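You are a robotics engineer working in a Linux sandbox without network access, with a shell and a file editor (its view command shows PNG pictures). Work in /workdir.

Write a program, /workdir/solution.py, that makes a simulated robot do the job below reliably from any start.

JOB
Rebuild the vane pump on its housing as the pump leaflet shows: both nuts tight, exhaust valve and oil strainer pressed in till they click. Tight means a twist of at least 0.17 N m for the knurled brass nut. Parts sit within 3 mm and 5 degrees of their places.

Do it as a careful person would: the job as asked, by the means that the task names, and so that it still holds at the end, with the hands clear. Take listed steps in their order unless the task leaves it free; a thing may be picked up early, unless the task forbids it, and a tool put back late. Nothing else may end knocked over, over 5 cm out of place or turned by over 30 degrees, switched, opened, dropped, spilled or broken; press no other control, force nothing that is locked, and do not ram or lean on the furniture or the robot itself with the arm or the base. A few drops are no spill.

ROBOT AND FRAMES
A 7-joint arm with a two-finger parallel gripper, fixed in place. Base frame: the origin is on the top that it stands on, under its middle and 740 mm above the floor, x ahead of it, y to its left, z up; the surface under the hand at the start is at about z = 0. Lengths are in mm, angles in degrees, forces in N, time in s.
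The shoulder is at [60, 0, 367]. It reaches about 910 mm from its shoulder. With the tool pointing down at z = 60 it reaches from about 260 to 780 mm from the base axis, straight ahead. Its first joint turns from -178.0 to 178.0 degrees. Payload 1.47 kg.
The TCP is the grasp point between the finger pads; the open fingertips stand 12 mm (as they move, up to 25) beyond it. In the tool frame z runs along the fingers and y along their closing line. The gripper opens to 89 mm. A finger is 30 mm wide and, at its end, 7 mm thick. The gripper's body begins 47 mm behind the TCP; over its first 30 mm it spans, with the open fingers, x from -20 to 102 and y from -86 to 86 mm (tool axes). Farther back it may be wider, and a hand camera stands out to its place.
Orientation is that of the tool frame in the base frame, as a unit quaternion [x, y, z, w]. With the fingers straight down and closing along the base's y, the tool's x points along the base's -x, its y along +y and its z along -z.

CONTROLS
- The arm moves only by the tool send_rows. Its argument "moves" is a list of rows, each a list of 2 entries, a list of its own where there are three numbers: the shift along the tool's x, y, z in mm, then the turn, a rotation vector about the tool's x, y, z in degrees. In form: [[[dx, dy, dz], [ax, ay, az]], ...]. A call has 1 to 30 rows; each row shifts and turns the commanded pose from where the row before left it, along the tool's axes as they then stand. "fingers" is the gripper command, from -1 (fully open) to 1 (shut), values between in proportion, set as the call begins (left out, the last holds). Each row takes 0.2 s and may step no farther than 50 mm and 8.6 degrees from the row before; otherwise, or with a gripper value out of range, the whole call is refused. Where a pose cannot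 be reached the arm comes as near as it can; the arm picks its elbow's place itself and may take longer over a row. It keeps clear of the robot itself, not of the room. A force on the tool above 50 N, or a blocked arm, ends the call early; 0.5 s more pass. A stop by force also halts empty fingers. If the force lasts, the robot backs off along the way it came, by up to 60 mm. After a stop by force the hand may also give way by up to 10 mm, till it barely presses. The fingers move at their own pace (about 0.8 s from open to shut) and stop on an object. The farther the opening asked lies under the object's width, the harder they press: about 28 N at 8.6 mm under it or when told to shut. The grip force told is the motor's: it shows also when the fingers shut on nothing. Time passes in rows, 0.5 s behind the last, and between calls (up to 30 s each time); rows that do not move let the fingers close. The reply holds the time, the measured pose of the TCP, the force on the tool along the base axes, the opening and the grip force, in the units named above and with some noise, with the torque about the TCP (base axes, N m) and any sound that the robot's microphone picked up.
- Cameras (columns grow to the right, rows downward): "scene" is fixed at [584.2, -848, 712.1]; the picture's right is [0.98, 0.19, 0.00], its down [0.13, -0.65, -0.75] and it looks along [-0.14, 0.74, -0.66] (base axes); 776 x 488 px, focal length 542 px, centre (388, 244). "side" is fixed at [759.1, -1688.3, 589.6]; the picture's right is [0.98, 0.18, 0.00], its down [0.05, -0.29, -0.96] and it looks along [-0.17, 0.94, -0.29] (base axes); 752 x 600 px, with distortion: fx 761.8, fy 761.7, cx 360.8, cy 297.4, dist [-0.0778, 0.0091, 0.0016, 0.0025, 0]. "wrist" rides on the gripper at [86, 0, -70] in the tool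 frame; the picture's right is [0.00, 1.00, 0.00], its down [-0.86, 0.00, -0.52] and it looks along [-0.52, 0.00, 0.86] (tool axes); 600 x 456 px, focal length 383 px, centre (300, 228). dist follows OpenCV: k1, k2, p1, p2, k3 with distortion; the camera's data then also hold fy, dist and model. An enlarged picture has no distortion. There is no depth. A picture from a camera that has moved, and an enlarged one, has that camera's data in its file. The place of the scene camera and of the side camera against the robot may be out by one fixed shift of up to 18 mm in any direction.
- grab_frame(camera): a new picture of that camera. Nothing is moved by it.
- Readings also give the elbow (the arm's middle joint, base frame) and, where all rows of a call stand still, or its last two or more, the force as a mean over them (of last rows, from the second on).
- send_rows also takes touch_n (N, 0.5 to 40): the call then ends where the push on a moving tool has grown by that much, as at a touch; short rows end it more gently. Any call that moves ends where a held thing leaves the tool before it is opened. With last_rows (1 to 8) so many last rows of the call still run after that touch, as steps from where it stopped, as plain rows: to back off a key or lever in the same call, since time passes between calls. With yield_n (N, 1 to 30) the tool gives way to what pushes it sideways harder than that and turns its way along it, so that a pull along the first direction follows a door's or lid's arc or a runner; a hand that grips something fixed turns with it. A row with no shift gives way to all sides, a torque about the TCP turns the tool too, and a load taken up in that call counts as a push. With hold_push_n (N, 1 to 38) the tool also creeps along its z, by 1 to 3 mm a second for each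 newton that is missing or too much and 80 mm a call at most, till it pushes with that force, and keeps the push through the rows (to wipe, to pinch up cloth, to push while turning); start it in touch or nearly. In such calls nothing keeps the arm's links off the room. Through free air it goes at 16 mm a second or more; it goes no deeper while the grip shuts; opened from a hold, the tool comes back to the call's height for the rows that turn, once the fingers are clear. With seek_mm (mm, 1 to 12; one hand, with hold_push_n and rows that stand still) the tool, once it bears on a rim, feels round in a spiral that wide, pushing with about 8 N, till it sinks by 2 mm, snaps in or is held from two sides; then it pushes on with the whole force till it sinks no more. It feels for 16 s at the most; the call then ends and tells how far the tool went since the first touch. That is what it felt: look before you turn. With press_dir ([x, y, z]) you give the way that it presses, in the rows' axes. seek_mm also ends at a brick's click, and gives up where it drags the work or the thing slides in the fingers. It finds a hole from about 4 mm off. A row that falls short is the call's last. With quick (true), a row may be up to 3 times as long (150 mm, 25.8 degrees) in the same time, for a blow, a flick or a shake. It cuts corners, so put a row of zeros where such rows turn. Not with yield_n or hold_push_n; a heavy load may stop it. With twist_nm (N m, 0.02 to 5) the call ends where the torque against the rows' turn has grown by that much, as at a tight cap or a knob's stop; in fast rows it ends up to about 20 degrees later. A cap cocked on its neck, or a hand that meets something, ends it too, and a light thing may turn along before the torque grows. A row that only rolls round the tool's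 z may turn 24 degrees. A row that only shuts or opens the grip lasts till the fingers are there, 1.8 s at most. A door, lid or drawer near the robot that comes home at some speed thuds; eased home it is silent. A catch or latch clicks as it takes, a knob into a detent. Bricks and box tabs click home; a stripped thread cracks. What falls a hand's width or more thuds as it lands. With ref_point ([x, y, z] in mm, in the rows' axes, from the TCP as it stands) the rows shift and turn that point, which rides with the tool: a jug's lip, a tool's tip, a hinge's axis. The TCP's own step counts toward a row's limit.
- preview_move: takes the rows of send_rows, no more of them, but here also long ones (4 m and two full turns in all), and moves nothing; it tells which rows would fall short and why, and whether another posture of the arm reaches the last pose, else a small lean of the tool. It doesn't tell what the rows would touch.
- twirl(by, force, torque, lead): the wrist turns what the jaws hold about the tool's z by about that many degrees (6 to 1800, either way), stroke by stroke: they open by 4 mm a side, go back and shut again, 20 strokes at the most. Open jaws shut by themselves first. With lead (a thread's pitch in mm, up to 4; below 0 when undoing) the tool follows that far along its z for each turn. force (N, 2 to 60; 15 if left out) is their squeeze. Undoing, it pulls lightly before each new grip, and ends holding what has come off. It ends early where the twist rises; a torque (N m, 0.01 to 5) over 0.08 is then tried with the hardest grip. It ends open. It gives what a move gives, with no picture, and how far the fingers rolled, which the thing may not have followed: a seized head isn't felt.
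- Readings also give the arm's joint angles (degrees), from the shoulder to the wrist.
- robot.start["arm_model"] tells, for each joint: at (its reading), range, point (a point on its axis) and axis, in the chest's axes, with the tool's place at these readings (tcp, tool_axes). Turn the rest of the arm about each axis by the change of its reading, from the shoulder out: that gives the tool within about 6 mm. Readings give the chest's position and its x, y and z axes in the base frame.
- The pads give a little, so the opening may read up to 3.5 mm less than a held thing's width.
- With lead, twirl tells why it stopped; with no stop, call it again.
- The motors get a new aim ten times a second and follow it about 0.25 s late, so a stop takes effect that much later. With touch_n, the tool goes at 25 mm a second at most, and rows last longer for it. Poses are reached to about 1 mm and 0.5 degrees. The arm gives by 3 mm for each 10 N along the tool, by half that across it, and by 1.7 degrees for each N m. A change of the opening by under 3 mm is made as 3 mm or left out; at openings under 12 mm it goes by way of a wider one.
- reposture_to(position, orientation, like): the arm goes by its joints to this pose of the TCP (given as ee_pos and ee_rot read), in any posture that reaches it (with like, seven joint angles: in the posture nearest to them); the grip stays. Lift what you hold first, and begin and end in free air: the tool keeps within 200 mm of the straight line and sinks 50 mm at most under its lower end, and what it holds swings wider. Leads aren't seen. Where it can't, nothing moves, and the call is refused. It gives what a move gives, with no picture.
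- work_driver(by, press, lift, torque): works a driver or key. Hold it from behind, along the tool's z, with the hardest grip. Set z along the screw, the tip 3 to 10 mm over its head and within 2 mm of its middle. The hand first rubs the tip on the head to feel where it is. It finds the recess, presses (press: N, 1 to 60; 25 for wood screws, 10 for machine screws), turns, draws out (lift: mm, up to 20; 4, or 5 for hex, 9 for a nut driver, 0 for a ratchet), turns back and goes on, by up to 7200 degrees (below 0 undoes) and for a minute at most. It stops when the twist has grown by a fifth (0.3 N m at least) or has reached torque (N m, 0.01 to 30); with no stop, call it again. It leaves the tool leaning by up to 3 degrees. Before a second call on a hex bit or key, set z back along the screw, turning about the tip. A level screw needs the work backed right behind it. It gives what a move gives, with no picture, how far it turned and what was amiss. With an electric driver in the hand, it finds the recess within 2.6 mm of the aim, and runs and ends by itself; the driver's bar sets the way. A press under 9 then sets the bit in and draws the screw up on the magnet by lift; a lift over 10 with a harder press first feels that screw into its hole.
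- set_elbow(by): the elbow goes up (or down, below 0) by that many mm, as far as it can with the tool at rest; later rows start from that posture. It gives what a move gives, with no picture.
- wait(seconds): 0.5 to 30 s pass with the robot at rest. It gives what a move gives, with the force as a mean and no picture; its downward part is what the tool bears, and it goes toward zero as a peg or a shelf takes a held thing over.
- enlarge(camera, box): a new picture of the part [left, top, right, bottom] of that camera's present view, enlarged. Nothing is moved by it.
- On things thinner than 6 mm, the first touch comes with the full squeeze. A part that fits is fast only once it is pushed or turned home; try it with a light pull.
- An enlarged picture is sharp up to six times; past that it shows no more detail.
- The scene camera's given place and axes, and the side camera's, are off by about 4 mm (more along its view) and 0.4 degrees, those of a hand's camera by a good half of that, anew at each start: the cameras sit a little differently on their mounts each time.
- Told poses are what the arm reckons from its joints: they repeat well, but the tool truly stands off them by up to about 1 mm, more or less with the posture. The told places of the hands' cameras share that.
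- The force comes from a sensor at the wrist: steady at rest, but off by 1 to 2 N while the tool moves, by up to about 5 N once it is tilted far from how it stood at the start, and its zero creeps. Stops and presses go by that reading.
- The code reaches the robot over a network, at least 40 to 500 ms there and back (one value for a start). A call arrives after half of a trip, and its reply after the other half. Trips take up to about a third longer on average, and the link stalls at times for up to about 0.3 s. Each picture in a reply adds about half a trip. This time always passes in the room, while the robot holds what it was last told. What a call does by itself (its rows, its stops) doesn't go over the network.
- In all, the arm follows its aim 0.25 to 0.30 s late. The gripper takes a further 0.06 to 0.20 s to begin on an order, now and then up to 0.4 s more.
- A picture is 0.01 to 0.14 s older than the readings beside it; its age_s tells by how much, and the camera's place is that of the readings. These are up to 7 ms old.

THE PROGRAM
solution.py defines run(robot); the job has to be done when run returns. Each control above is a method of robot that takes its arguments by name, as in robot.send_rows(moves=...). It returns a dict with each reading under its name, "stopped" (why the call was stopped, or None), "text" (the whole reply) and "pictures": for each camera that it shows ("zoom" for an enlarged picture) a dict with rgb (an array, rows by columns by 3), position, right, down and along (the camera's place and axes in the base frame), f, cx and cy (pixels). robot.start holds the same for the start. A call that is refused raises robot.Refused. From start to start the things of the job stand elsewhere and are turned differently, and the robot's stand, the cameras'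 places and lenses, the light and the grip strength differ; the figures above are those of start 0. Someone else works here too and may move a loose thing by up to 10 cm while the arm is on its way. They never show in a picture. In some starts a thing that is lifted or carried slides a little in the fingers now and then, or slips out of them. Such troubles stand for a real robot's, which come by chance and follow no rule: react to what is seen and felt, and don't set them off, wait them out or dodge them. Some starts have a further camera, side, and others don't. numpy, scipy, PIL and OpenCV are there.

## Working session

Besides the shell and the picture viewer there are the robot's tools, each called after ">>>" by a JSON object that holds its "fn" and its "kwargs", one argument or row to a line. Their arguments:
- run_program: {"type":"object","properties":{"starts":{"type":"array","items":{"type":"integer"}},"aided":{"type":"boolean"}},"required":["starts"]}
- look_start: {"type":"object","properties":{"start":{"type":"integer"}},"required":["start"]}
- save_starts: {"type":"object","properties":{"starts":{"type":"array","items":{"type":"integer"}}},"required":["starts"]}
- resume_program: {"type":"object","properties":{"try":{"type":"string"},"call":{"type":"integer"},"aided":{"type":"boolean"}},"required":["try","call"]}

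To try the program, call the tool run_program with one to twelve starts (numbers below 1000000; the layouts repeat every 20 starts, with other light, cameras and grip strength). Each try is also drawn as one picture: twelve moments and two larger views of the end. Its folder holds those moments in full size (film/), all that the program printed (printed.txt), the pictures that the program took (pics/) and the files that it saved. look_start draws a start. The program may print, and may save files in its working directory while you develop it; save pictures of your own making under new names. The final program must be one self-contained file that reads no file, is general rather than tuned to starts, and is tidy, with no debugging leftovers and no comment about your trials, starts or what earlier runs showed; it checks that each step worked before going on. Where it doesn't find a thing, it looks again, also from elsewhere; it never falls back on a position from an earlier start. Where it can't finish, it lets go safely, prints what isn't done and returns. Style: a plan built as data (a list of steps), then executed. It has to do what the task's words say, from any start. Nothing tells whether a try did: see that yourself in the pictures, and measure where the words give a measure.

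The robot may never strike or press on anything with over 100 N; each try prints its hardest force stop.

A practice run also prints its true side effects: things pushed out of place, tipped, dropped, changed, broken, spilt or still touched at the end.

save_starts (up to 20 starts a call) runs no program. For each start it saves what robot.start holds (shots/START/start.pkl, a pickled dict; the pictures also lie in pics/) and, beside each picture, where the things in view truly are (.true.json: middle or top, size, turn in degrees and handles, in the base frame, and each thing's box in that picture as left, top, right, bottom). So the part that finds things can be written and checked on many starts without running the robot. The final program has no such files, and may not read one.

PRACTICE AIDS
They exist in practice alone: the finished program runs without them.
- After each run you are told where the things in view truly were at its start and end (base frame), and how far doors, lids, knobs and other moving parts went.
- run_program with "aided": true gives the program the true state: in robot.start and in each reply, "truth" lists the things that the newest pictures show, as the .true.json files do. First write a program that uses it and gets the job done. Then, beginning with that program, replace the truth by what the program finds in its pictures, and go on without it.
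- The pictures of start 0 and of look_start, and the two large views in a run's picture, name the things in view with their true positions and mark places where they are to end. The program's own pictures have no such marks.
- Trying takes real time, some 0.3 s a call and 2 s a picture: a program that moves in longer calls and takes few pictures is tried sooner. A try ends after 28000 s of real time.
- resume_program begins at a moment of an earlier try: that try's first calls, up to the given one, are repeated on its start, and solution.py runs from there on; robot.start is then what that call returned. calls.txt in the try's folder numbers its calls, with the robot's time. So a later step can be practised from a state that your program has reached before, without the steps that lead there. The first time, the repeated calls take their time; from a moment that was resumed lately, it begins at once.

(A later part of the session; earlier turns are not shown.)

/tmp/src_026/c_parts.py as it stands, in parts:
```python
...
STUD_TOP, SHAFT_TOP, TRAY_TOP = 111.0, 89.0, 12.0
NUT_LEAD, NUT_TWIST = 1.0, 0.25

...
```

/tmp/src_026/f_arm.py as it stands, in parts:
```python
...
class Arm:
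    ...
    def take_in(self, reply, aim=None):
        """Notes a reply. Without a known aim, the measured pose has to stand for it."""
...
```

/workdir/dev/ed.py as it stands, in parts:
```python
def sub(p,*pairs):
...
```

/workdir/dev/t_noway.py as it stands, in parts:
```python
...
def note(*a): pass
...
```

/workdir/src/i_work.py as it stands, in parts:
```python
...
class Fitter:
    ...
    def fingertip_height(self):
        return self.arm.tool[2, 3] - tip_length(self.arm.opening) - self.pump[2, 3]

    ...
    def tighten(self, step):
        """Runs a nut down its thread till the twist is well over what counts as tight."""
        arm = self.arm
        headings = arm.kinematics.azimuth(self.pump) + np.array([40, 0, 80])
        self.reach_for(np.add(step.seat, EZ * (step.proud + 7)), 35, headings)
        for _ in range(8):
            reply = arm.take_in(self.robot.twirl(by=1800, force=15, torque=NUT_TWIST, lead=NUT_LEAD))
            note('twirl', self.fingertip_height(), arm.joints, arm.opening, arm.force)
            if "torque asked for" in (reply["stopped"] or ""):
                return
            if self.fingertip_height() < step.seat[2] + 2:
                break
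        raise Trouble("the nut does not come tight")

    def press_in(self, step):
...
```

```bash
cd /workdir && ls runs/031_start69; cut -c1-300 runs/031_start69/log.txt | head -50; tail -40 solution.py; tail -30 runs/031_start69/calls.txt | cut -c1-300
```

```text
calls.txt
film
film.png
log.txt
pics
printed.txt
rcalls.txt
solution.py
start.pkl
[409 1065s] straighten [ 15.5  -7.9 -25.9 157.   -6.2  30.1 -32.6] 1.38
[410 1066s]    -> [ -3.2  -7.1  -6.3 157.   -0.9  30.  -36.4] [ 0.49 -0.19 -0.45]
[412 1068s] Y [-11.0, -140.0]
[413 1082s]   > twirl fingers rolled: 1.0 | strokes: 2 | stopped: the twist at the wrist rose to the torque asked for
[414 1082s] Y [-11.0, -140.0] 98.99 -30.5
[415 1099s]   > twirl fingers rolled: 60.0 | strokes: 3
[416 1099s] Y [-11.0, -141.0] 98.39 29.5
[417 1107s]   > twirl fingers rolled: 60.0 | strokes: 1
[418 1107s] Y [-11.0, -141.0] 98.49 89.5
[419 1125s]   > twirl fingers rolled: 60.0 | strokes: 3
[420 1125s] Y [-11.0, -142.0] 98.09 150.8
[435 1143s] Y roll 0.14 
[441 1150s] Y roll 0.13 
[447 1158s] Y roll 0.12 
[454 1165s] Y roll 0.05 [-11.0, -143.0]
[460 1172s] Y roll 0.05 
[466 1180s] Y roll 0.02 
[472 1187s] Y roll -0.01 
[479 1194s] Y roll -0.08 [-11.0, -143.0]
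[485 1202s] Y roll -0.09 
[491 1209s] Y roll 0.07 
[497 1216s] Y roll 0.16 
[504 1224s] Y roll 0.13 [-11.0, -144.0]
[510 1231s] Y roll 0.11 
[516 1238s] Y roll 0.09 
[522 1246s] Y roll 0.06 
[529 1253s] Y roll 0.01 [-11.0, -145.0]
[535 1266s] straighten [  85.   -31.7 -103.   136.9  -45.8   45.3  -12. ] 115.92
[536 1269s]    -> [-16.1   6.9  -1.1 139.9  -0.1  33.3 -44.9] [-0.43 -0.04 -0.64]
[538 1271s] Y [-11.0, -145.0]
[539 1287s]   > twirl fingers rolled: 30.0 | strokes: 2 | stopped: the twist at the wrist rose to the torque asked for
[540 1287s] Y [-24.0, -145.0] 99.19 -35.7
[541 1300s]   > twirl fingers rolled: 1.0 | strokes: 2 | stopped: the twist at the wrist rose to the torque asked for
[542 1300s] Y [-24.0, -145.0] 98.92 -33.8
[543 1315s]   > twirl fingers rolled: 21.0 | strokes: 2 | stopped: the twist at the wrist rose to the torque asked for
[544 1315s] Y [-24.0, -145.0] 98.69 -6.0
[545 1323s]   > twirl fingers rolled: 60.0 | strokes: 1
[546 1323s] Y [-25.0, -145.0] 98.69 50.3
[561 1341s] Y roll 0.12 
[567 1348s] Y roll 0.09 
[573 1356s] Y roll 0.12 
[580 1363s] Y roll 0.07 [-26.0, -144.0]
[586 1370s] Y roll 0.04 
[592 1378s] Y roll -0.02 
[598 1385s] Y roll -0.03 
[605 1392s] Y roll -0.08 [-26.0, -144.0]
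[611 1400s] Y roll -0.03 
[617 1407s] Y roll 0.11 
[623 1414s] Y roll 0.13 
[630 1422s] Y roll 0.13 [-27.0, -144.0]
_snap=Eyes.snap
def _snap2(self,point,radius):
    v=_snap(self,point,radius);v.call=_S['n'];_S['views'].append(dict(call=_S['n'],tool=self.arm.tool,opening=self.arm.opening,point=point,radius=radius,error=self.wrist.error.copy(),bench=self.wrist.bench,told=v.told,f=v.focal,c=v.centre,
        pump=self.bench.pump,tray=self.bench.tray,leaflet=self.bench.leaflet,loose=[(p.kind.name,p.frame) for p in self.bench.loose],fitted=[(p.kind.name,p.frame) for p in self.bench.fitted]))
    _pickle.dump(_S['views'],open('views.pkl','wb'));return v
Eyes.snap=_snap2
_run=run
def run(robot):
    if 'arm_model' in robot.start and not _S.get('resume'): _pickle.dump(robot.start,open('start.pkl','wb'))
    try: _run(_Spy(robot))
    except BaseException as e: note(_tb.format_exc());print("CRASH",repr(e)[:150])
    finally: note('real',round(_time.time()-_S['t0']),'cpu',round(_time.process_time()),'pics',len(_S['views']))
_S['resume']=1
def _run(robot):
    d='/workdir/runs/026_start69/';st=_pickle.load(open(d+'states.pkl','rb'))[405];now=robot.start
    robot.start=_pickle.load(open(d+'start.pkl','rb'));_pickle.dump(robot.start,open('start.pkl','wb'));_S['n']=405
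    plan=make_plan();f=Fitter(robot,[s.kind for s in plan]);K={s.kind.name:s.kind for s in plan};b=f.bench
    f.arm.bias=st['bias'];f.arm.pictures=4;f.arm.take_in(robot.wait(seconds=.5))
    f.eyes.wrist.error,f.eyes.scene.error=st['error'],st['serror'];b.pump,b.tray,b.leaflet=st['pump'],st['tray'],st['leaflet'];f.finder.promise=np.float64(st['promise'])
    b.fence=Fence(np.eye(3),np.eye(4));vars(b.fence).update(st['fence']);b.posts=st['posts']
    import glob,json
    fs=dict(zip([m['call'] for m in _pickle.load(open(d+'views.pkl','rb'))],sorted(glob.glob(d+'pics/*_zoom.png'),key=lambda f:int(f.split('/')[-1].split('_')[0]))))
    def vw(c):
        p=json.load(open(fs[c][:-4]+'.json'));p['rgb']=cv2.imread(fs[c])[:,:,::-1].copy();return View(p,f.eyes.wrist)
    b.loose=[Part(K[n],x,q,vw(c),su) for n,x,q,c,su in st['loose']];b.fitted=[Part(K[n],x,q) for n,x,q in st['fitted']]
    f.finder.take_stock=lambda:None
    execute(f,plan[len(b.fitted):0])
    f.pump=b.pump;a=f.arm
    def yaws():
        t=robot.grab_frame(camera='scene')['truth'];t=t['things'] if isinstance(t,dict) else t
        return [x.get('yaw') for x in t if 'nut' in x['name']]
    for n,st_ in enumerate(plan[13:15]):
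        f.reach_for(np.add(st_.seat, EZ * 7), 35, a.kinematics.azimuth(f.pump) + np.array([40, 0, 80]));note('Y',yaws())
        for i in range(4):
            a.take_in(robot.twirl(by=60,force=60,torque=.32,lead=1));note('Y',yaws(),f.fingertip_height(),a.joints[6])
        m0=np.mean([robot.wait(seconds=.5)['moment'][2] for _ in range(8)])
        a.open_to(14)
        for i in range(16):
            a.follow([a.aim@pose(yaw=1.0*k) for k in(1,2,3,3)]);note('Y roll',np.mean([robot.wait(seconds=.5)['moment'][2] for _ in range(5)])-m0,yaws() if i%4==3 else '')
        a.open_to(35);f.hand.withdraw()
628 1420.3 s wait
629 1421.5 s wait
630 1421.6 s grab_frame
631 1423.2 s send_rows
632 1424.4 s wait
633 1425.5 s wait
634 1426.7 s wait
635 1427.8 s wait
636 1429.0 s wait
637 1430.5 s send_rows
638 1431.6 s wait
639 1432.8 s wait
640 1433.9 s wait
641 1435.1 s wait
642 1436.2 s wait
643 1437.7 s send_rows
644 1438.9 s wait
645 1440.0 s wait
646 1441.2 s wait
647 1442.3 s wait
648 1443.5 s wait
649 1445.0 s send_rows
650 1446.1 s wait
651 1447.3 s wait
652 1448.4 s wait
653 1449.6 s wait
654 1450.7 s wait
655 1450.9 s grab_frame
656 1452.4 s send_rows
657 1454.3 s send_rows
```

```bash
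cd /workdir && python3 - <<'E'
exec(open('/workdir/dev/ed.py').read())
sub('i_work.py',('''        """Runs a nut down its thread till the twist is well over what counts as tight."""''','''        """Runs a nut down its thread till the twist is well over what counts as tight, then snugs it with the hardest grip."""'''),
('''            if "torque asked for" in (reply["stopped"] or ""):
                return
''','''            if "torque asked for" in (reply["stopped"] or ""):
                for _ in range(2):
                    arm.take_in(self.robot.twirl(by=60, force=60, torque=SNUG_TWIST, lead=NUT_LEAD))
                    note('snug', self.fingertip_height(), arm.joints, arm.opening, arm.force)
                return
'''))
sub('c_parts.py',('NUT_LEAD, NUT_TWIST = 1.0, 0.25','NUT_LEAD, NUT_TWIST, SNUG_TWIST = 1.0, 0.25, 0.32'))
E
python3 dev/build.py final; cat src/a_geom.py src/b_shapes.py src/c_parts.py
```

```text
2467 lines
"""Rebuilds the vane pump on its housing.

Lengths are in mm, angles in degrees, forces in N. A pose is a 4 x 4 matrix.
"""
import re
from collections import Counter
from contextlib import suppress
from copy import copy
from dataclasses import dataclass
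from functools import lru_cache, partial
from itertools import islice, product
from typing import Callable

import cv2
import numpy as np
from scipy import ndimage
from scipy.spatial import ConvexHull
from scipy.spatial.distance import cdist
from scipy.spatial.transform import Rotation

# ---------------------------------------------------------------- geometry

EX, EY, EZ = np.eye(3)


def unit(v):
    return v / (np.linalg.norm(v, axis=-1, keepdims=True) + 1e-12)


def wrap(angle, period=360.0):
    return (angle + period / 2) % period - period / 2


def turn(vector):
    """Rotation matrix of a rotation vector."""
    return cv2.Rodrigues(np.radians(np.asarray(vector, float)))[0]


def turn_vector(matrix):
    return Rotation.from_matrix(matrix[:3, :3]).as_rotvec(degrees=True)


def swing(a, b):
    """Rotation vector of the shortest turn from direction a to direction b."""
    axis = np.cross(a, b)
    if np.linalg.norm(axis) < 1e-9 and a @ b < 0:
        return 180 * unit(np.cross(a, EX if abs(a[0]) < 0.7 else EY))
    return unit(axis) * np.degrees(np.arctan2(np.linalg.norm(axis), a @ b))


def angle_between(a, b):
    return float(np.linalg.norm(swing(a, b)))


def bearing(v):
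    return float(np.degrees(np.arctan2(v[1], v[0])))


def pose(position=(0, 0, 0), rotation=None, yaw=0.0):
    out = np.eye(4)
    out[:3, :3] = turn(EZ * yaw) if rotation is None else rotation
    out[:3, 3] = position
    return out


def inverse(frame):
    return pose(-frame[:3, :3].T @ frame[:3, 3], frame[:3, :3].T)


def carry(frame, points):
    return np.asarray(points, float) @ frame[:3, :3].T + frame[:3, 3]


def shifted(frame, offset):
    return pose(frame[:3, 3] + offset, frame[:3, :3])


def nudged(frame, change):
    """The frame shifted by change[:3] and turned about its origin by change[3:]."""
    return pose(frame[:3, 3] + change[:3], turn(change[3:]) @ frame[:3, :3])


def change_between(a, b):
    """The change that nudges frame a to frame b."""
    return np.concatenate([b[:3, 3] - a[:3, 3], turn_vector(b[:3, :3] @ a[:3, :3].T)])


# ---------------------------------------------------------------- solids

CORNERS = np.array([(x, y, z) for x in (-1, 1) for y in (-1, 1) for z in (-1, 1)], float)


def arc(centre, radius, start=0.0, end=360.0):
    count = int(max(abs(end - start) / 11, np.radians(abs(end - start)) * radius / 2.1)) + 1
    angles = np.radians(np.linspace(start, end, count, endpoint=False))
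    return np.asarray(centre, float) + radius * np.stack([np.cos(angles), np.sin(angles)], 1)


def polar(radius, angle):
    return radius * np.array([np.cos(np.radians(angle)), np.sin(np.radians(angle))])


def line(a, b, step=1.45):
    return np.linspace(a, b, int(np.linalg.norm(np.subtract(b, a)) / step) + 1, endpoint=False)


def rectangle(half_x, half_y, centre=(0, 0), step=1.45):
    corners = np.array([(-1, -1), (1, -1), (1, 1), (-1, 1)]) * (half_x, half_y) + centre
    return np.vstack([line(a, b, step) for a, b in zip(corners, np.roll(corners, -1, 0))])


def grid(low, high, step):
    return np.stack(np.meshgrid(*(np.arange(a, b + step / 2, step) for a, b in zip(low, high))), -1)


def at_height(points, z):
    points = np.asarray(points, float)
    return np.concatenate([points, np.full_like(points[..., :1], z)], -1)


def grown(loop, margin):
    along = unit(np.roll(loop, -1, 0) - np.roll(loop, 1, 0))
    return loop + margin * along[:, ::-1] * (1, -1)


def column(loop, low, high):
    return np.vstack([at_height(loop, low), at_height(loop, high)])


def loop_edges(loop, z):
    ahead = np.roll(loop, -1, 0)
    return at_height((loop + ahead) / 2, z), at_height(unit(ahead - loop), 0.0)


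def join_edges(edges):
    if not edges:
        return np.zeros((0, 3)), np.zeros((0, 3))
    return np.vstack([e[0] for e in edges]), np.vstack([e[1] for e in edges])


class Prism:
    """An outline (first loop) with holes (other loops), drawn out along z; creases are its upright edges."""
    GRID = 0.25

    def __init__(self, loops, low, high, creases=()):
        self.loops, self.low, self.high = loops, low, high
        self.corner = loops[0].min(0) - 1
        self.mask = None
        uprights = [line((*crease, low), (*crease, high)) for crease in creases]
        self.sharp_edges = join_edges([loop_edges(loop, high) for loop in loops]
                                      + [(points, np.tile(EZ, (len(points), 1))) for points in uprights])

    def edges(self, eye):
        return self.sharp_edges

    def inside(self, points):
        if self.mask is None:
            width, height = ((self.loops[0].max(0) + 1 - self.corner) / self.GRID).astype(int)
            mask = np.zeros((height, width), np.uint8)
            cv2.fillPoly(mask, [np.int32((p - self.corner) / self.GRID * 8) for p in self.loops], 1, shift=3)
            self.mask = cv2.erode(mask, np.ones((3, 3), np.uint8)).astype(bool)
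        cell = np.rint((points[..., :2] - self.corner) / self.GRID).astype(int)
        rows, columns = self.mask.shape
        within = self.mask[cell[..., 1].clip(0, rows - 1), cell[..., 0].clip(0, columns - 1)]
        return within & (points[..., 2] > self.low + 0.05) & (points[..., 2] < self.high - 0.05)

    def skin(self):
        """Points on the outer wall and the top."""
        heights = np.linspace(self.low, self.high, int((self.high - self.low) / 9) + 2)
        top = grid(self.loops[0].min(0), self.loops[0].max(0), 5.0).reshape(-1, 2)
        top = top[self.inside(at_height(top, (self.low + self.high) / 2))]
        return np.vstack([at_height(self.loops[0], z) for z in heights] + [at_height(top, self.high)])


class Block:
    """A box with chamfered edges, standing on z = 0; it is recognised by its outline."""

    def __init__(self, half_x, half_y, height, chamfer):
        self.half, self.centre = np.array([half_x, half_y, height / 2]), EZ * height / 2
        self.chamfer = chamfer
        self.corners = self.centre + np.vstack([CORNERS * (self.half - chamfer * (1 - axis)) for axis in np.eye(3)])

    def edges(self, eye):
        local = (self.corners - eye) @ turn(swing(EZ, unit(self.centre - eye)))
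        hull = self.corners[cv2.convexHull(np.float32(local[:, :2] / local[:, 2:]), returnPoints=False)[:, 0]]
        sides = [(line(a, b, 0.9)[1:], unit(b - a)) for a, b in zip(hull, np.roll(hull, -1, 0))]
        return join_edges([(points, np.tile(way, (len(points), 1))) for points, way in sides])

    def inside(self, points):
        return (abs(points - self.centre) < self.half - self.chamfer).all(-1)

    def skin(self):
        outline = rectangle(*self.half[:2], step=3.0)
        return np.vstack([at_height(outline, z) for z in np.linspace(0, 2 * self.half[2], 7)])


class Lathe:
    """A round solid with a profile of (radius, z) from the bottom up; rims are its sharp circles."""

    def __init__(self, profile, rims=(), centre=(0, 0), flanks=True):
        self.profile = np.array(profile, float)
        self.centre = np.array([*centre, 0.0])
        self.flanks = flanks
        self.rims = []
        for radius, z in rims:
            ring = arc((0, 0), radius)
            self.rims.append((at_height(ring + centre, z), at_height(unit(ring[:, ::-1] * (-1, 1)), 0.0)))

    def edges(self, eye):
        edges = list(self.rims)
        eye = eye - self.centre
        for (r0, z0), (r1, z1) in zip(self.profile, self.profile[1:]):
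            if not self.flanks or z1 - z0 < 0.9:
                continue
            cosine = (r0 + (r1 - r0) / (z1 - z0) * (eye[2] - z0)) / (np.hypot(*eye[:2]) + 1e-9)
            if abs(cosine) > 0.97:
                continue
            count = min(int((z1 - z0) / 0.93) + 1, 16)
            part = (np.arange(count)[:, None] + 0.5) / count
            for side in (-1, 1):
                way = polar(1, bearing(eye) + side * np.degrees(np.arccos(cosine)))
                a, b = np.array([*(r0 * way), z0]), np.array([*(r1 * way), z1])
                edges.append((self.centre + a + part * (b - a), np.tile(unit(b - a), (count, 1))))
        return join_edges(edges)

    def inside(self, points):
        local = points - self.centre
        radius = np.interp(local[..., 2], self.profile[:, 1], self.profile[:, 0], 0, 0)
        ends = (local[..., 2] > self.profile[0, 1] + 0.05) & (local[..., 2] < self.profile[-1, 1] - 0.05)
        return ends & (np.hypot(local[..., 0], local[..., 1]) < radius - 0.1)

    def skin(self):
        rings = np.vstack([line(a, b, 5.0) for a, b in zip(self.profile, self.profile[1:])] + [self.profile[-1]])
        return np.vstack([at_height(arc(self.centre[:2], r), z) for r, z in rings])


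class Placed:
    """A solid in a pose of its own."""

    def __init__(self, solid, frame):
        self.solid, self.frame, self.back = solid, frame, inverse(frame)

    def edges(self, eye):
        points, tangents = self.solid.edges(carry(self.back, eye))
        return carry(self.frame, points), tangents @ self.frame[:3, :3].T

    def inside(self, points):
        return self.solid.inside(carry(self.back, points))

    def skin(self):
        return carry(self.frame, self.solid.skin())


class Shape:
    """A rigid thing made of solids."""
    STEPS = np.concatenate([np.arange(0.4, 8, 0.6), np.arange(8, 40, 1.6), np.arange(40, 130, 4.0)])

    def __init__(self, *solids):
        self.solids = solids
        self.skin = np.vstack([solid.skin() for solid in solids])
        self.middle = (self.skin.min(0) + self.skin.max(0)) / 2
        self.radius = np.linalg.norm(self.skin - self.middle, axis=1).max()

    def edges(self, eye):
        return join_edges([solid.edges(eye) for solid in self.solids])

    def inside(self, points):
        return np.any([solid.inside(points) for solid in self.solids], 0)

    def hides(self, points, eye):
        """For each point, whether this shape lies between it and the eye."""
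        rays = points[:, None] + unit(eye - points)[:, None] * self.STEPS[:, None]
        return self.inside(rays).any(1)


class Screen:
    """Convex things that block the view, each given by points on it."""

    def __init__(self, clouds):
        faces = [np.unique(ConvexHull(points).equations.round(4), axis=0) for points in clouds]
        self.firsts = np.cumsum([0] + [len(planes) for planes in faces[:-1]])
        self.normals, self.offsets = np.vstack(faces)[:, :3].T, np.vstack(faces)[:, 3] + 0.5

    def hides(self, points, eye):
        here, there = points @ self.normals + self.offsets, eye @ self.normals + self.offsets
        crossing = here / (here - there - 1e-9)
        enter = np.maximum.reduceat(np.where(here > there, crossing, 0), self.firsts, 1)
        leave = np.minimum.reduceat(np.where(here > there, 1, crossing), self.firsts, 1)
        return (enter.clip(0) < leave.clip(None, 1)).any(1)


# ---------------------------------------------------------------- the pump and its parts
# The pump's frame stands on the bench under the shaft, with the studs on its -y side.
# A part's frame is upright when the part is assembled.

BODY_CENTRE = np.array([0.0, 3.75])
BODY_RADIUS = 40.8
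STUDS = [(-50.05, -14.0), (50.05, -14.0)]
VALVE_PORT, STRAINER_PORT = (-21.0, 24.0), (21.0, 24.0)
STUD_TOP, SHAFT_TOP, TRAY_TOP = 111.0, 89.0, 12.0
NUT_LEAD, NUT_TWIST, SNUG_TWIST = 1.0, 0.25, 0.32


def eared_outline():
    ear, radius = np.array(STUDS[1]), 8.85
    low, high = (BODY_CENTRE + polar(BODY_RADIUS, a) for a in (-34.3, -5.2))
    first, last = (wrap(bearing(p - ear) + side * np.degrees(np.arccos(radius / np.linalg.norm(p - ear))))
                   for p, side in ((low, 1), (high, -1)))
    half = np.vstack([arc(BODY_CENTRE, BODY_RADIUS, -90, -34.3), line(low, ear + polar(radius, first)),
                      arc(ear, radius, first, last), line(ear + polar(radius, last), high),
                      arc(BODY_CENTRE, BODY_RADIUS, -5.2, 90)])
    return np.vstack([half, [BODY_CENTRE + (0, BODY_RADIUS)], half[:0:-1] * (-1, 1)])


def eared(height, *holes):
    return Prism([eared_outline(), *holes, *(arc(stud, 3.6) for stud in STUDS)], 0, height)


def two_flats(radius, flat):
    angle = np.degrees(np.arccos(flat / radius))
    half = np.vstack([line(polar(radius, -angle), polar(radius, angle), 0.9), arc((0, 0), radius, angle, 180 - angle)])
    return np.vstack([half, -half])


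def rotor_shape(height):
    angle = np.degrees(np.arcsin(2.88 / 27))
    half = np.vstack([line(polar(27, -angle), (8.55, -2.88)), line((8.55, -2.88), (8.55, 2.88)),
                      line((8.55, 2.88), polar(27, angle)), arc((0, 0), 27, angle, 180 - angle)])
    return Shape(Prism([np.vstack([half, -half]), two_flats(7.5, 5.45)], 0, height))


def stud_solid(centre):
    return Lathe([(2.92, 34), (2.92, 92), (2.92, STUD_TOP - 2), (2, STUD_TOP)], [(2, STUD_TOP)], centre)


BASE = Prism([rectangle(75, 57.5, (0, 2.3), 5.0)], 0, 8)
HOUSING = Shape(Prism([eared_outline(), arc((0, 0), 13.15)], 8, 34), BASE, *map(stud_solid, STUDS),
                Lathe([(5, 34), (5, 85), (3, SHAFT_TOP)], [(3, SHAFT_TOP)], flanks=False))
SHAFT = Shape(Prism([two_flats(7.05, 5.05)], 34, 85, CORNERS[::2, :2] * (5.05, 4.92)),
              Lathe([(5, 85), (3, SHAFT_TOP)], flanks=False))
CASTING = Shape(Prism([grown(eared_outline(), 3.2)], 8, 30))
SCREWS = Shape(*(Lathe([(4.2, 8), (3.2, 9.5), (1, 10.3)], centre=corner * (65, 47.5) + (0, 2.3)) for corner in CORNERS[::2, :2]))
TRAY = Shape(Prism([rectangle(130, 55, step=4.0)], 0, TRAY_TOP))
HOLDERS = [Shape(Prism([arc((x, -30), radius)], TRAY_TOP, 20)) for x, radius in ((-93.5, 10), (-23.5, 5.5), (36.5, 5.5))]
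HOLDERS += [Shape(Prism([rectangle(7, 12, (x, 27.5))], TRAY_TOP, 18)) for x in (-108, -68, -28, 12)]
LEAFLET_HALF, LEAFLET_FOOT, LEAFLET_SLOPE = np.array([210.0, 148.5]), 194.0, pose((0, 77, 134), turn(60 * EX))
LEAFLET = Shape(Placed(Prism([rectangle(*LEAFLET_HALF, step=6.0)], -3, 0), LEAFLET_SLOPE))


class Grip:
    """A way to hold a part.

    point has to lie between the pads, from least to depth behind the fingertips. ways are the
    closing directions, or None for any across the part's axis. gap is the room left at each
    side on the way in. Grips that are not for fitting serve only to bring a part into reach.
    give is how far the opening may read under the width while the part is held.
    """

    def __init__(self, point, width, least, depth, ways=None, gap=5.0, offsets=(0,), fitting=True, give=3.6):
        self.point, self.width, self.least, self.depth = np.array(point, float), width, least, depth
        self.ways, self.gap, self.offsets, self.fitting, self.give = ways, gap, offsets, fitting, give


class Kind:
    """A sort of part.

    rests are the directions of its frame that can point up when it lies still: first the
    assembled one; from each other one it is turned over to the one before. twins are the turns
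    about its middle that leave it the same. tint bounds its colour against the bench, as
    log ratios of red and of blue to green. circles are the radii by which it is spotted.
    crown is what tells it from its empty seat once it is fitted, where that is not its shape.
    rare is a rest that it seldom takes.
    """

    def __init__(self, name, shape, grips, tint, rests=(EZ,), twins=(), circles=(), centre=(0, 0), perch=0.0,
                 crown=None, rare=None):
        self.name, self.shape, self.grips, self.tint, self.rare = name, shape, grips, np.array(tint), rare
        self.rests, self.circles, self.perch = [unit(np.array(r, float)) for r in rests], circles, perch
        self.round, self.flat = isinstance(shape.solids[0], Lathe), isinstance(shape.solids[0], Prism)
        self.crown, self.stemmed = crown or shape, bool(shape.skin[:, 2].min() < 0)
        self.face = np.array([*centre, shape.solids[0].skin()[:, 2].max()])
        about = pose((0, 0, shape.middle[2]))
        self.twins = [np.eye(4)] + [about @ pose(rotation=turn(180 * axis)) @ inverse(about) for axis in twins]

    def yaws(self, rest):
        """Turns about the vertical that cover all the ways it can look in a rest."""
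        if self.round and abs(self.rests[rest][2]) > 0.99:
            return [0]
        return range(0, 180 if len(self.twins) == 4 else 360, 4 if self.flat else 12)

    def resting(self, rest, middle, floor, yaw=0.0):
        """The pose in which the part lies on a floor of that height."""
        return self.grounded(turn(EZ * yaw) @ turn(swing(self.rests[rest], EZ)), middle, floor)

    def grounded(self, rotation, middle, floor):
        position = np.array([*middle[:2], 0.0]) - rotation @ self.shape.middle
        position[2] = floor - (self.shape.skin @ rotation[2]).min()
        return pose(position, rotation)

    def rest_of(self, frame):
        """The rest nearest to this pose, and the angle by which the pose is off it."""
        ups = [(frame @ twin)[2, :3] for twin in self.twins]
        if self.round:
            ups = [np.array([np.hypot(*up[:2]), 0, up[2]]) for up in ups]
        errors = [min(angle_between(rest, up) for up in ups) for rest in self.rests]
        return int(np.argmin(errors)), min(errors)

    def as_seen(self, frame):
        """Of a pose's twins, the one by which the part is known when it lies so."""
        up = self.rests[self.rest_of(frame)[0]]
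        return max((frame @ twin for twin in self.twins), key=lambda other: other[2, :3] @ up)


def leaning(angle):
    return turn(EY * angle) @ EZ


def level_ways(angles):
    return [np.array([*polar(1, a), 0.0]) for a in angles]


STEEL = [(-0.03, 0.42), (-0.1, 0.45)]
ANYWHERE = (0, 4, -4, 8, -8, 11, -11)
BETWEEN_EARS = level_ways([90, 80, 100, 70, 110, 60, 120, 52, 128])


def rotor_kind(name, height):
    grip = Grip((0, 0, height - 4), 54, 3, min(16, height - 5), level_ways(range(90, 270, 10)))
    return Kind(name, rotor_shape(height), [grip], STEEL, (EZ, EY), (EX, EY, EZ), circles=[27])


def ring_kind(name, height):
    grips = [Grip((*BODY_CENTRE, height - 4), 2 * BODY_RADIUS, 3, min(16, height - 5), BETWEEN_EARS)]
    grips += [Grip((*(BODY_CENTRE + polar(34.4, a)), height - 4), 13, 3, 14, level_ways([a]), fitting=False)
              for a in (20, 40, 60, 90, 120, 140, 160, 240, 270, 300)]
    return Kind(name, Shape(eared(height, arc(BODY_CENTRE, 31.7))), grips, STEEL, twins=[EY],
                circles=[BODY_RADIUS], centre=BODY_CENTRE)


def vane_kind(name, height, depth, tint):
    grips = [Grip((0, 0, height - 3.5), 5, 2, depth, [EY], 4, ANYWHERE),
             Grip((0, 0, height / 2), 5, 1, 4, [EY], 4, ANYWHERE, fitting=False)]
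    edgewise = [(z, 20, EX) for z in (4, height / 2, height - 4)] + [(height / 2, height, EZ)]
    grips += [Grip((0, y, z), width, 1.5, 4, [way], 3, ANYWHERE + (12.5, -12.5), fitting=False)
              for y in (-2, 2) for z, width, way in edgewise]
    return Kind(name, Shape(Block(10, 2.5, height, 0.6)), grips, tint, (EZ, EY, EX), (EX, EY, EZ),
                crown=Shape(Prism([rectangle(9.7, 2.2, step=0.9)], height - 0.2, height)), rare=2)


SEAL = Kind("shaft seal", Shape(Lathe([(12.45, 0), (12.45, 5.7)], [(12.45, 0), (12.45, 5.7), (7.55, 5.7)])),
            [Grip((0, 0, 4.5), 24.9, 1.5, 7.8, give=8.8)], [(0.42, 1.6), (-1.4, -0.08)], twins=[EX],
            circles=[12.45, 7.55], perch=20)
TALL_ROTOR, SHORT_ROTOR = rotor_kind("tall rotor", 25.8), rotor_kind("short rotor", 15.8)
TALL_RING, SHORT_RING = ring_kind("tall ring", 26), ring_kind("short ring", 16)
BROWN_VANE = vane_kind("brown vane", 25.3, 8.5, [(0.45, 1.3), (-1.2, -0.05)])
GREEN_VANE = vane_kind("green vane", 15.3, 5.8, [(-1.2, -0.1), (-0.9, 0.03)])
PLATE = Kind("middle plate", Shape(eared(6, arc((0, 0), 7.9), arc((0, 31), 3.5))),
             [Grip((*BODY_CENTRE, 4), 2 * BODY_RADIUS, 1.8, 7, BETWEEN_EARS, offsets=ANYWHERE + (12.5, -12.5))],
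             STEEL, twins=[EY], circles=[BODY_RADIUS], centre=BODY_CENTRE, perch=12)
COVER = Kind("end cover", Shape(eared(8, arc(VALVE_PORT, 3.55), arc(STRAINER_PORT, 4.55)),
                                Lathe([(12.5, 8), (12.5, 20), (10.5, 22)], flanks=False)),
             [Grip((0, 0, 17), 25, 3, 7.5, level_ways(range(90, 270, 15)), offsets=(0, 6, -6))],
             STEEL, circles=[BODY_RADIUS], centre=BODY_CENTRE)
WASHER = Kind("washer", Shape(Lathe([(9.03, 0), (9.03, 1.6)], [(9.03, 1.6), (3.32, 1.6)], flanks=False)),
              [Grip((0, 0, 1.6), 18, 0.55, 8.5)], STEEL, twins=[EX], circles=[9.03, 3.32], perch=20,
              crown=Shape(Prism([np.vstack([arc((0, 0), 9.03, 100, 260), arc((0, 0), 9.03, 260, 100)])], 1.4, 1.6)))
NUT = Kind("knurled nut", Shape(Lathe([(7, 0), (7, 4.99), (12.5, 5), (12.5, 15)], [(12.5, 15), (3.32, 15)])),
           [Grip((0, 0, 11), 25, 2.5, 9, offsets=ANYWHERE), Grip((0, 0, 7.5), 25, 2.5, 6, offsets=ANYWHERE, fitting=False)],
           [(0.15, 0.75), (-2.5, -0.15)], (EZ, EX, -EZ), circles=[12.5, 3.32])
VALVE = Kind("exhaust valve",
             Shape(Lathe([(2.1, -7), (3.12, -5.8), (3.12, -0.01), (9.8, 0), (9.8, 2), (6, 5), (6, 15.4),
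                          (5.55, 16.45), (4.5, 16.9)], [(2.1, -7), (9.8, 0), (9.8, 2), (6, 5), (5.55, 16.45)])),
             [Grip((0, 0, 12), 12, 2.5, 6, gap=6, offsets=(0, 4, -4, 7, -7, 10.5, -10.5)),
              Grip((0, 0, 1), 19.6, 2, 6, None, 4, ANYWHERE, fitting=False)],
             [(0.8, 3.0), (-0.4, 0.5)], (EZ, leaning(42.3), leaning(106), -EZ))
STRAINER = Kind("oil strainer",
                Shape(Lathe([(3.12, -7), (4.1, -5.8), (4.1, -0.01), (9, 0), (9, 3), (8.5, 3.01), (8.5, 23),
                             (9, 23.01), (9, 24.3), (8.3, 25)], [(3.12, -7), (9, 0), (9, 3), (9, 23), (8.5, 24.9)])),
                [Grip((0, 0, 18), 18, 3, 9, offsets=ANYWHERE), Grip((0, 0, 20.5), 18, 3, 9, offsets=ANYWHERE),
                 Grip((0, 0, 12), 18, 3, 9, offsets=ANYWHERE, fitting=False)],
                [(0.1, 0.5), (-0.5, 0.35)], (EZ, EX, -EZ))


def lookalikes(kind):
    groups = (TALL_ROTOR, SHORT_ROTOR), (TALL_RING, SHORT_RING, PLATE, COVER), (BROWN_VANE, SEAL)
    return next((group for group in groups if kind in group), (kind,))
```

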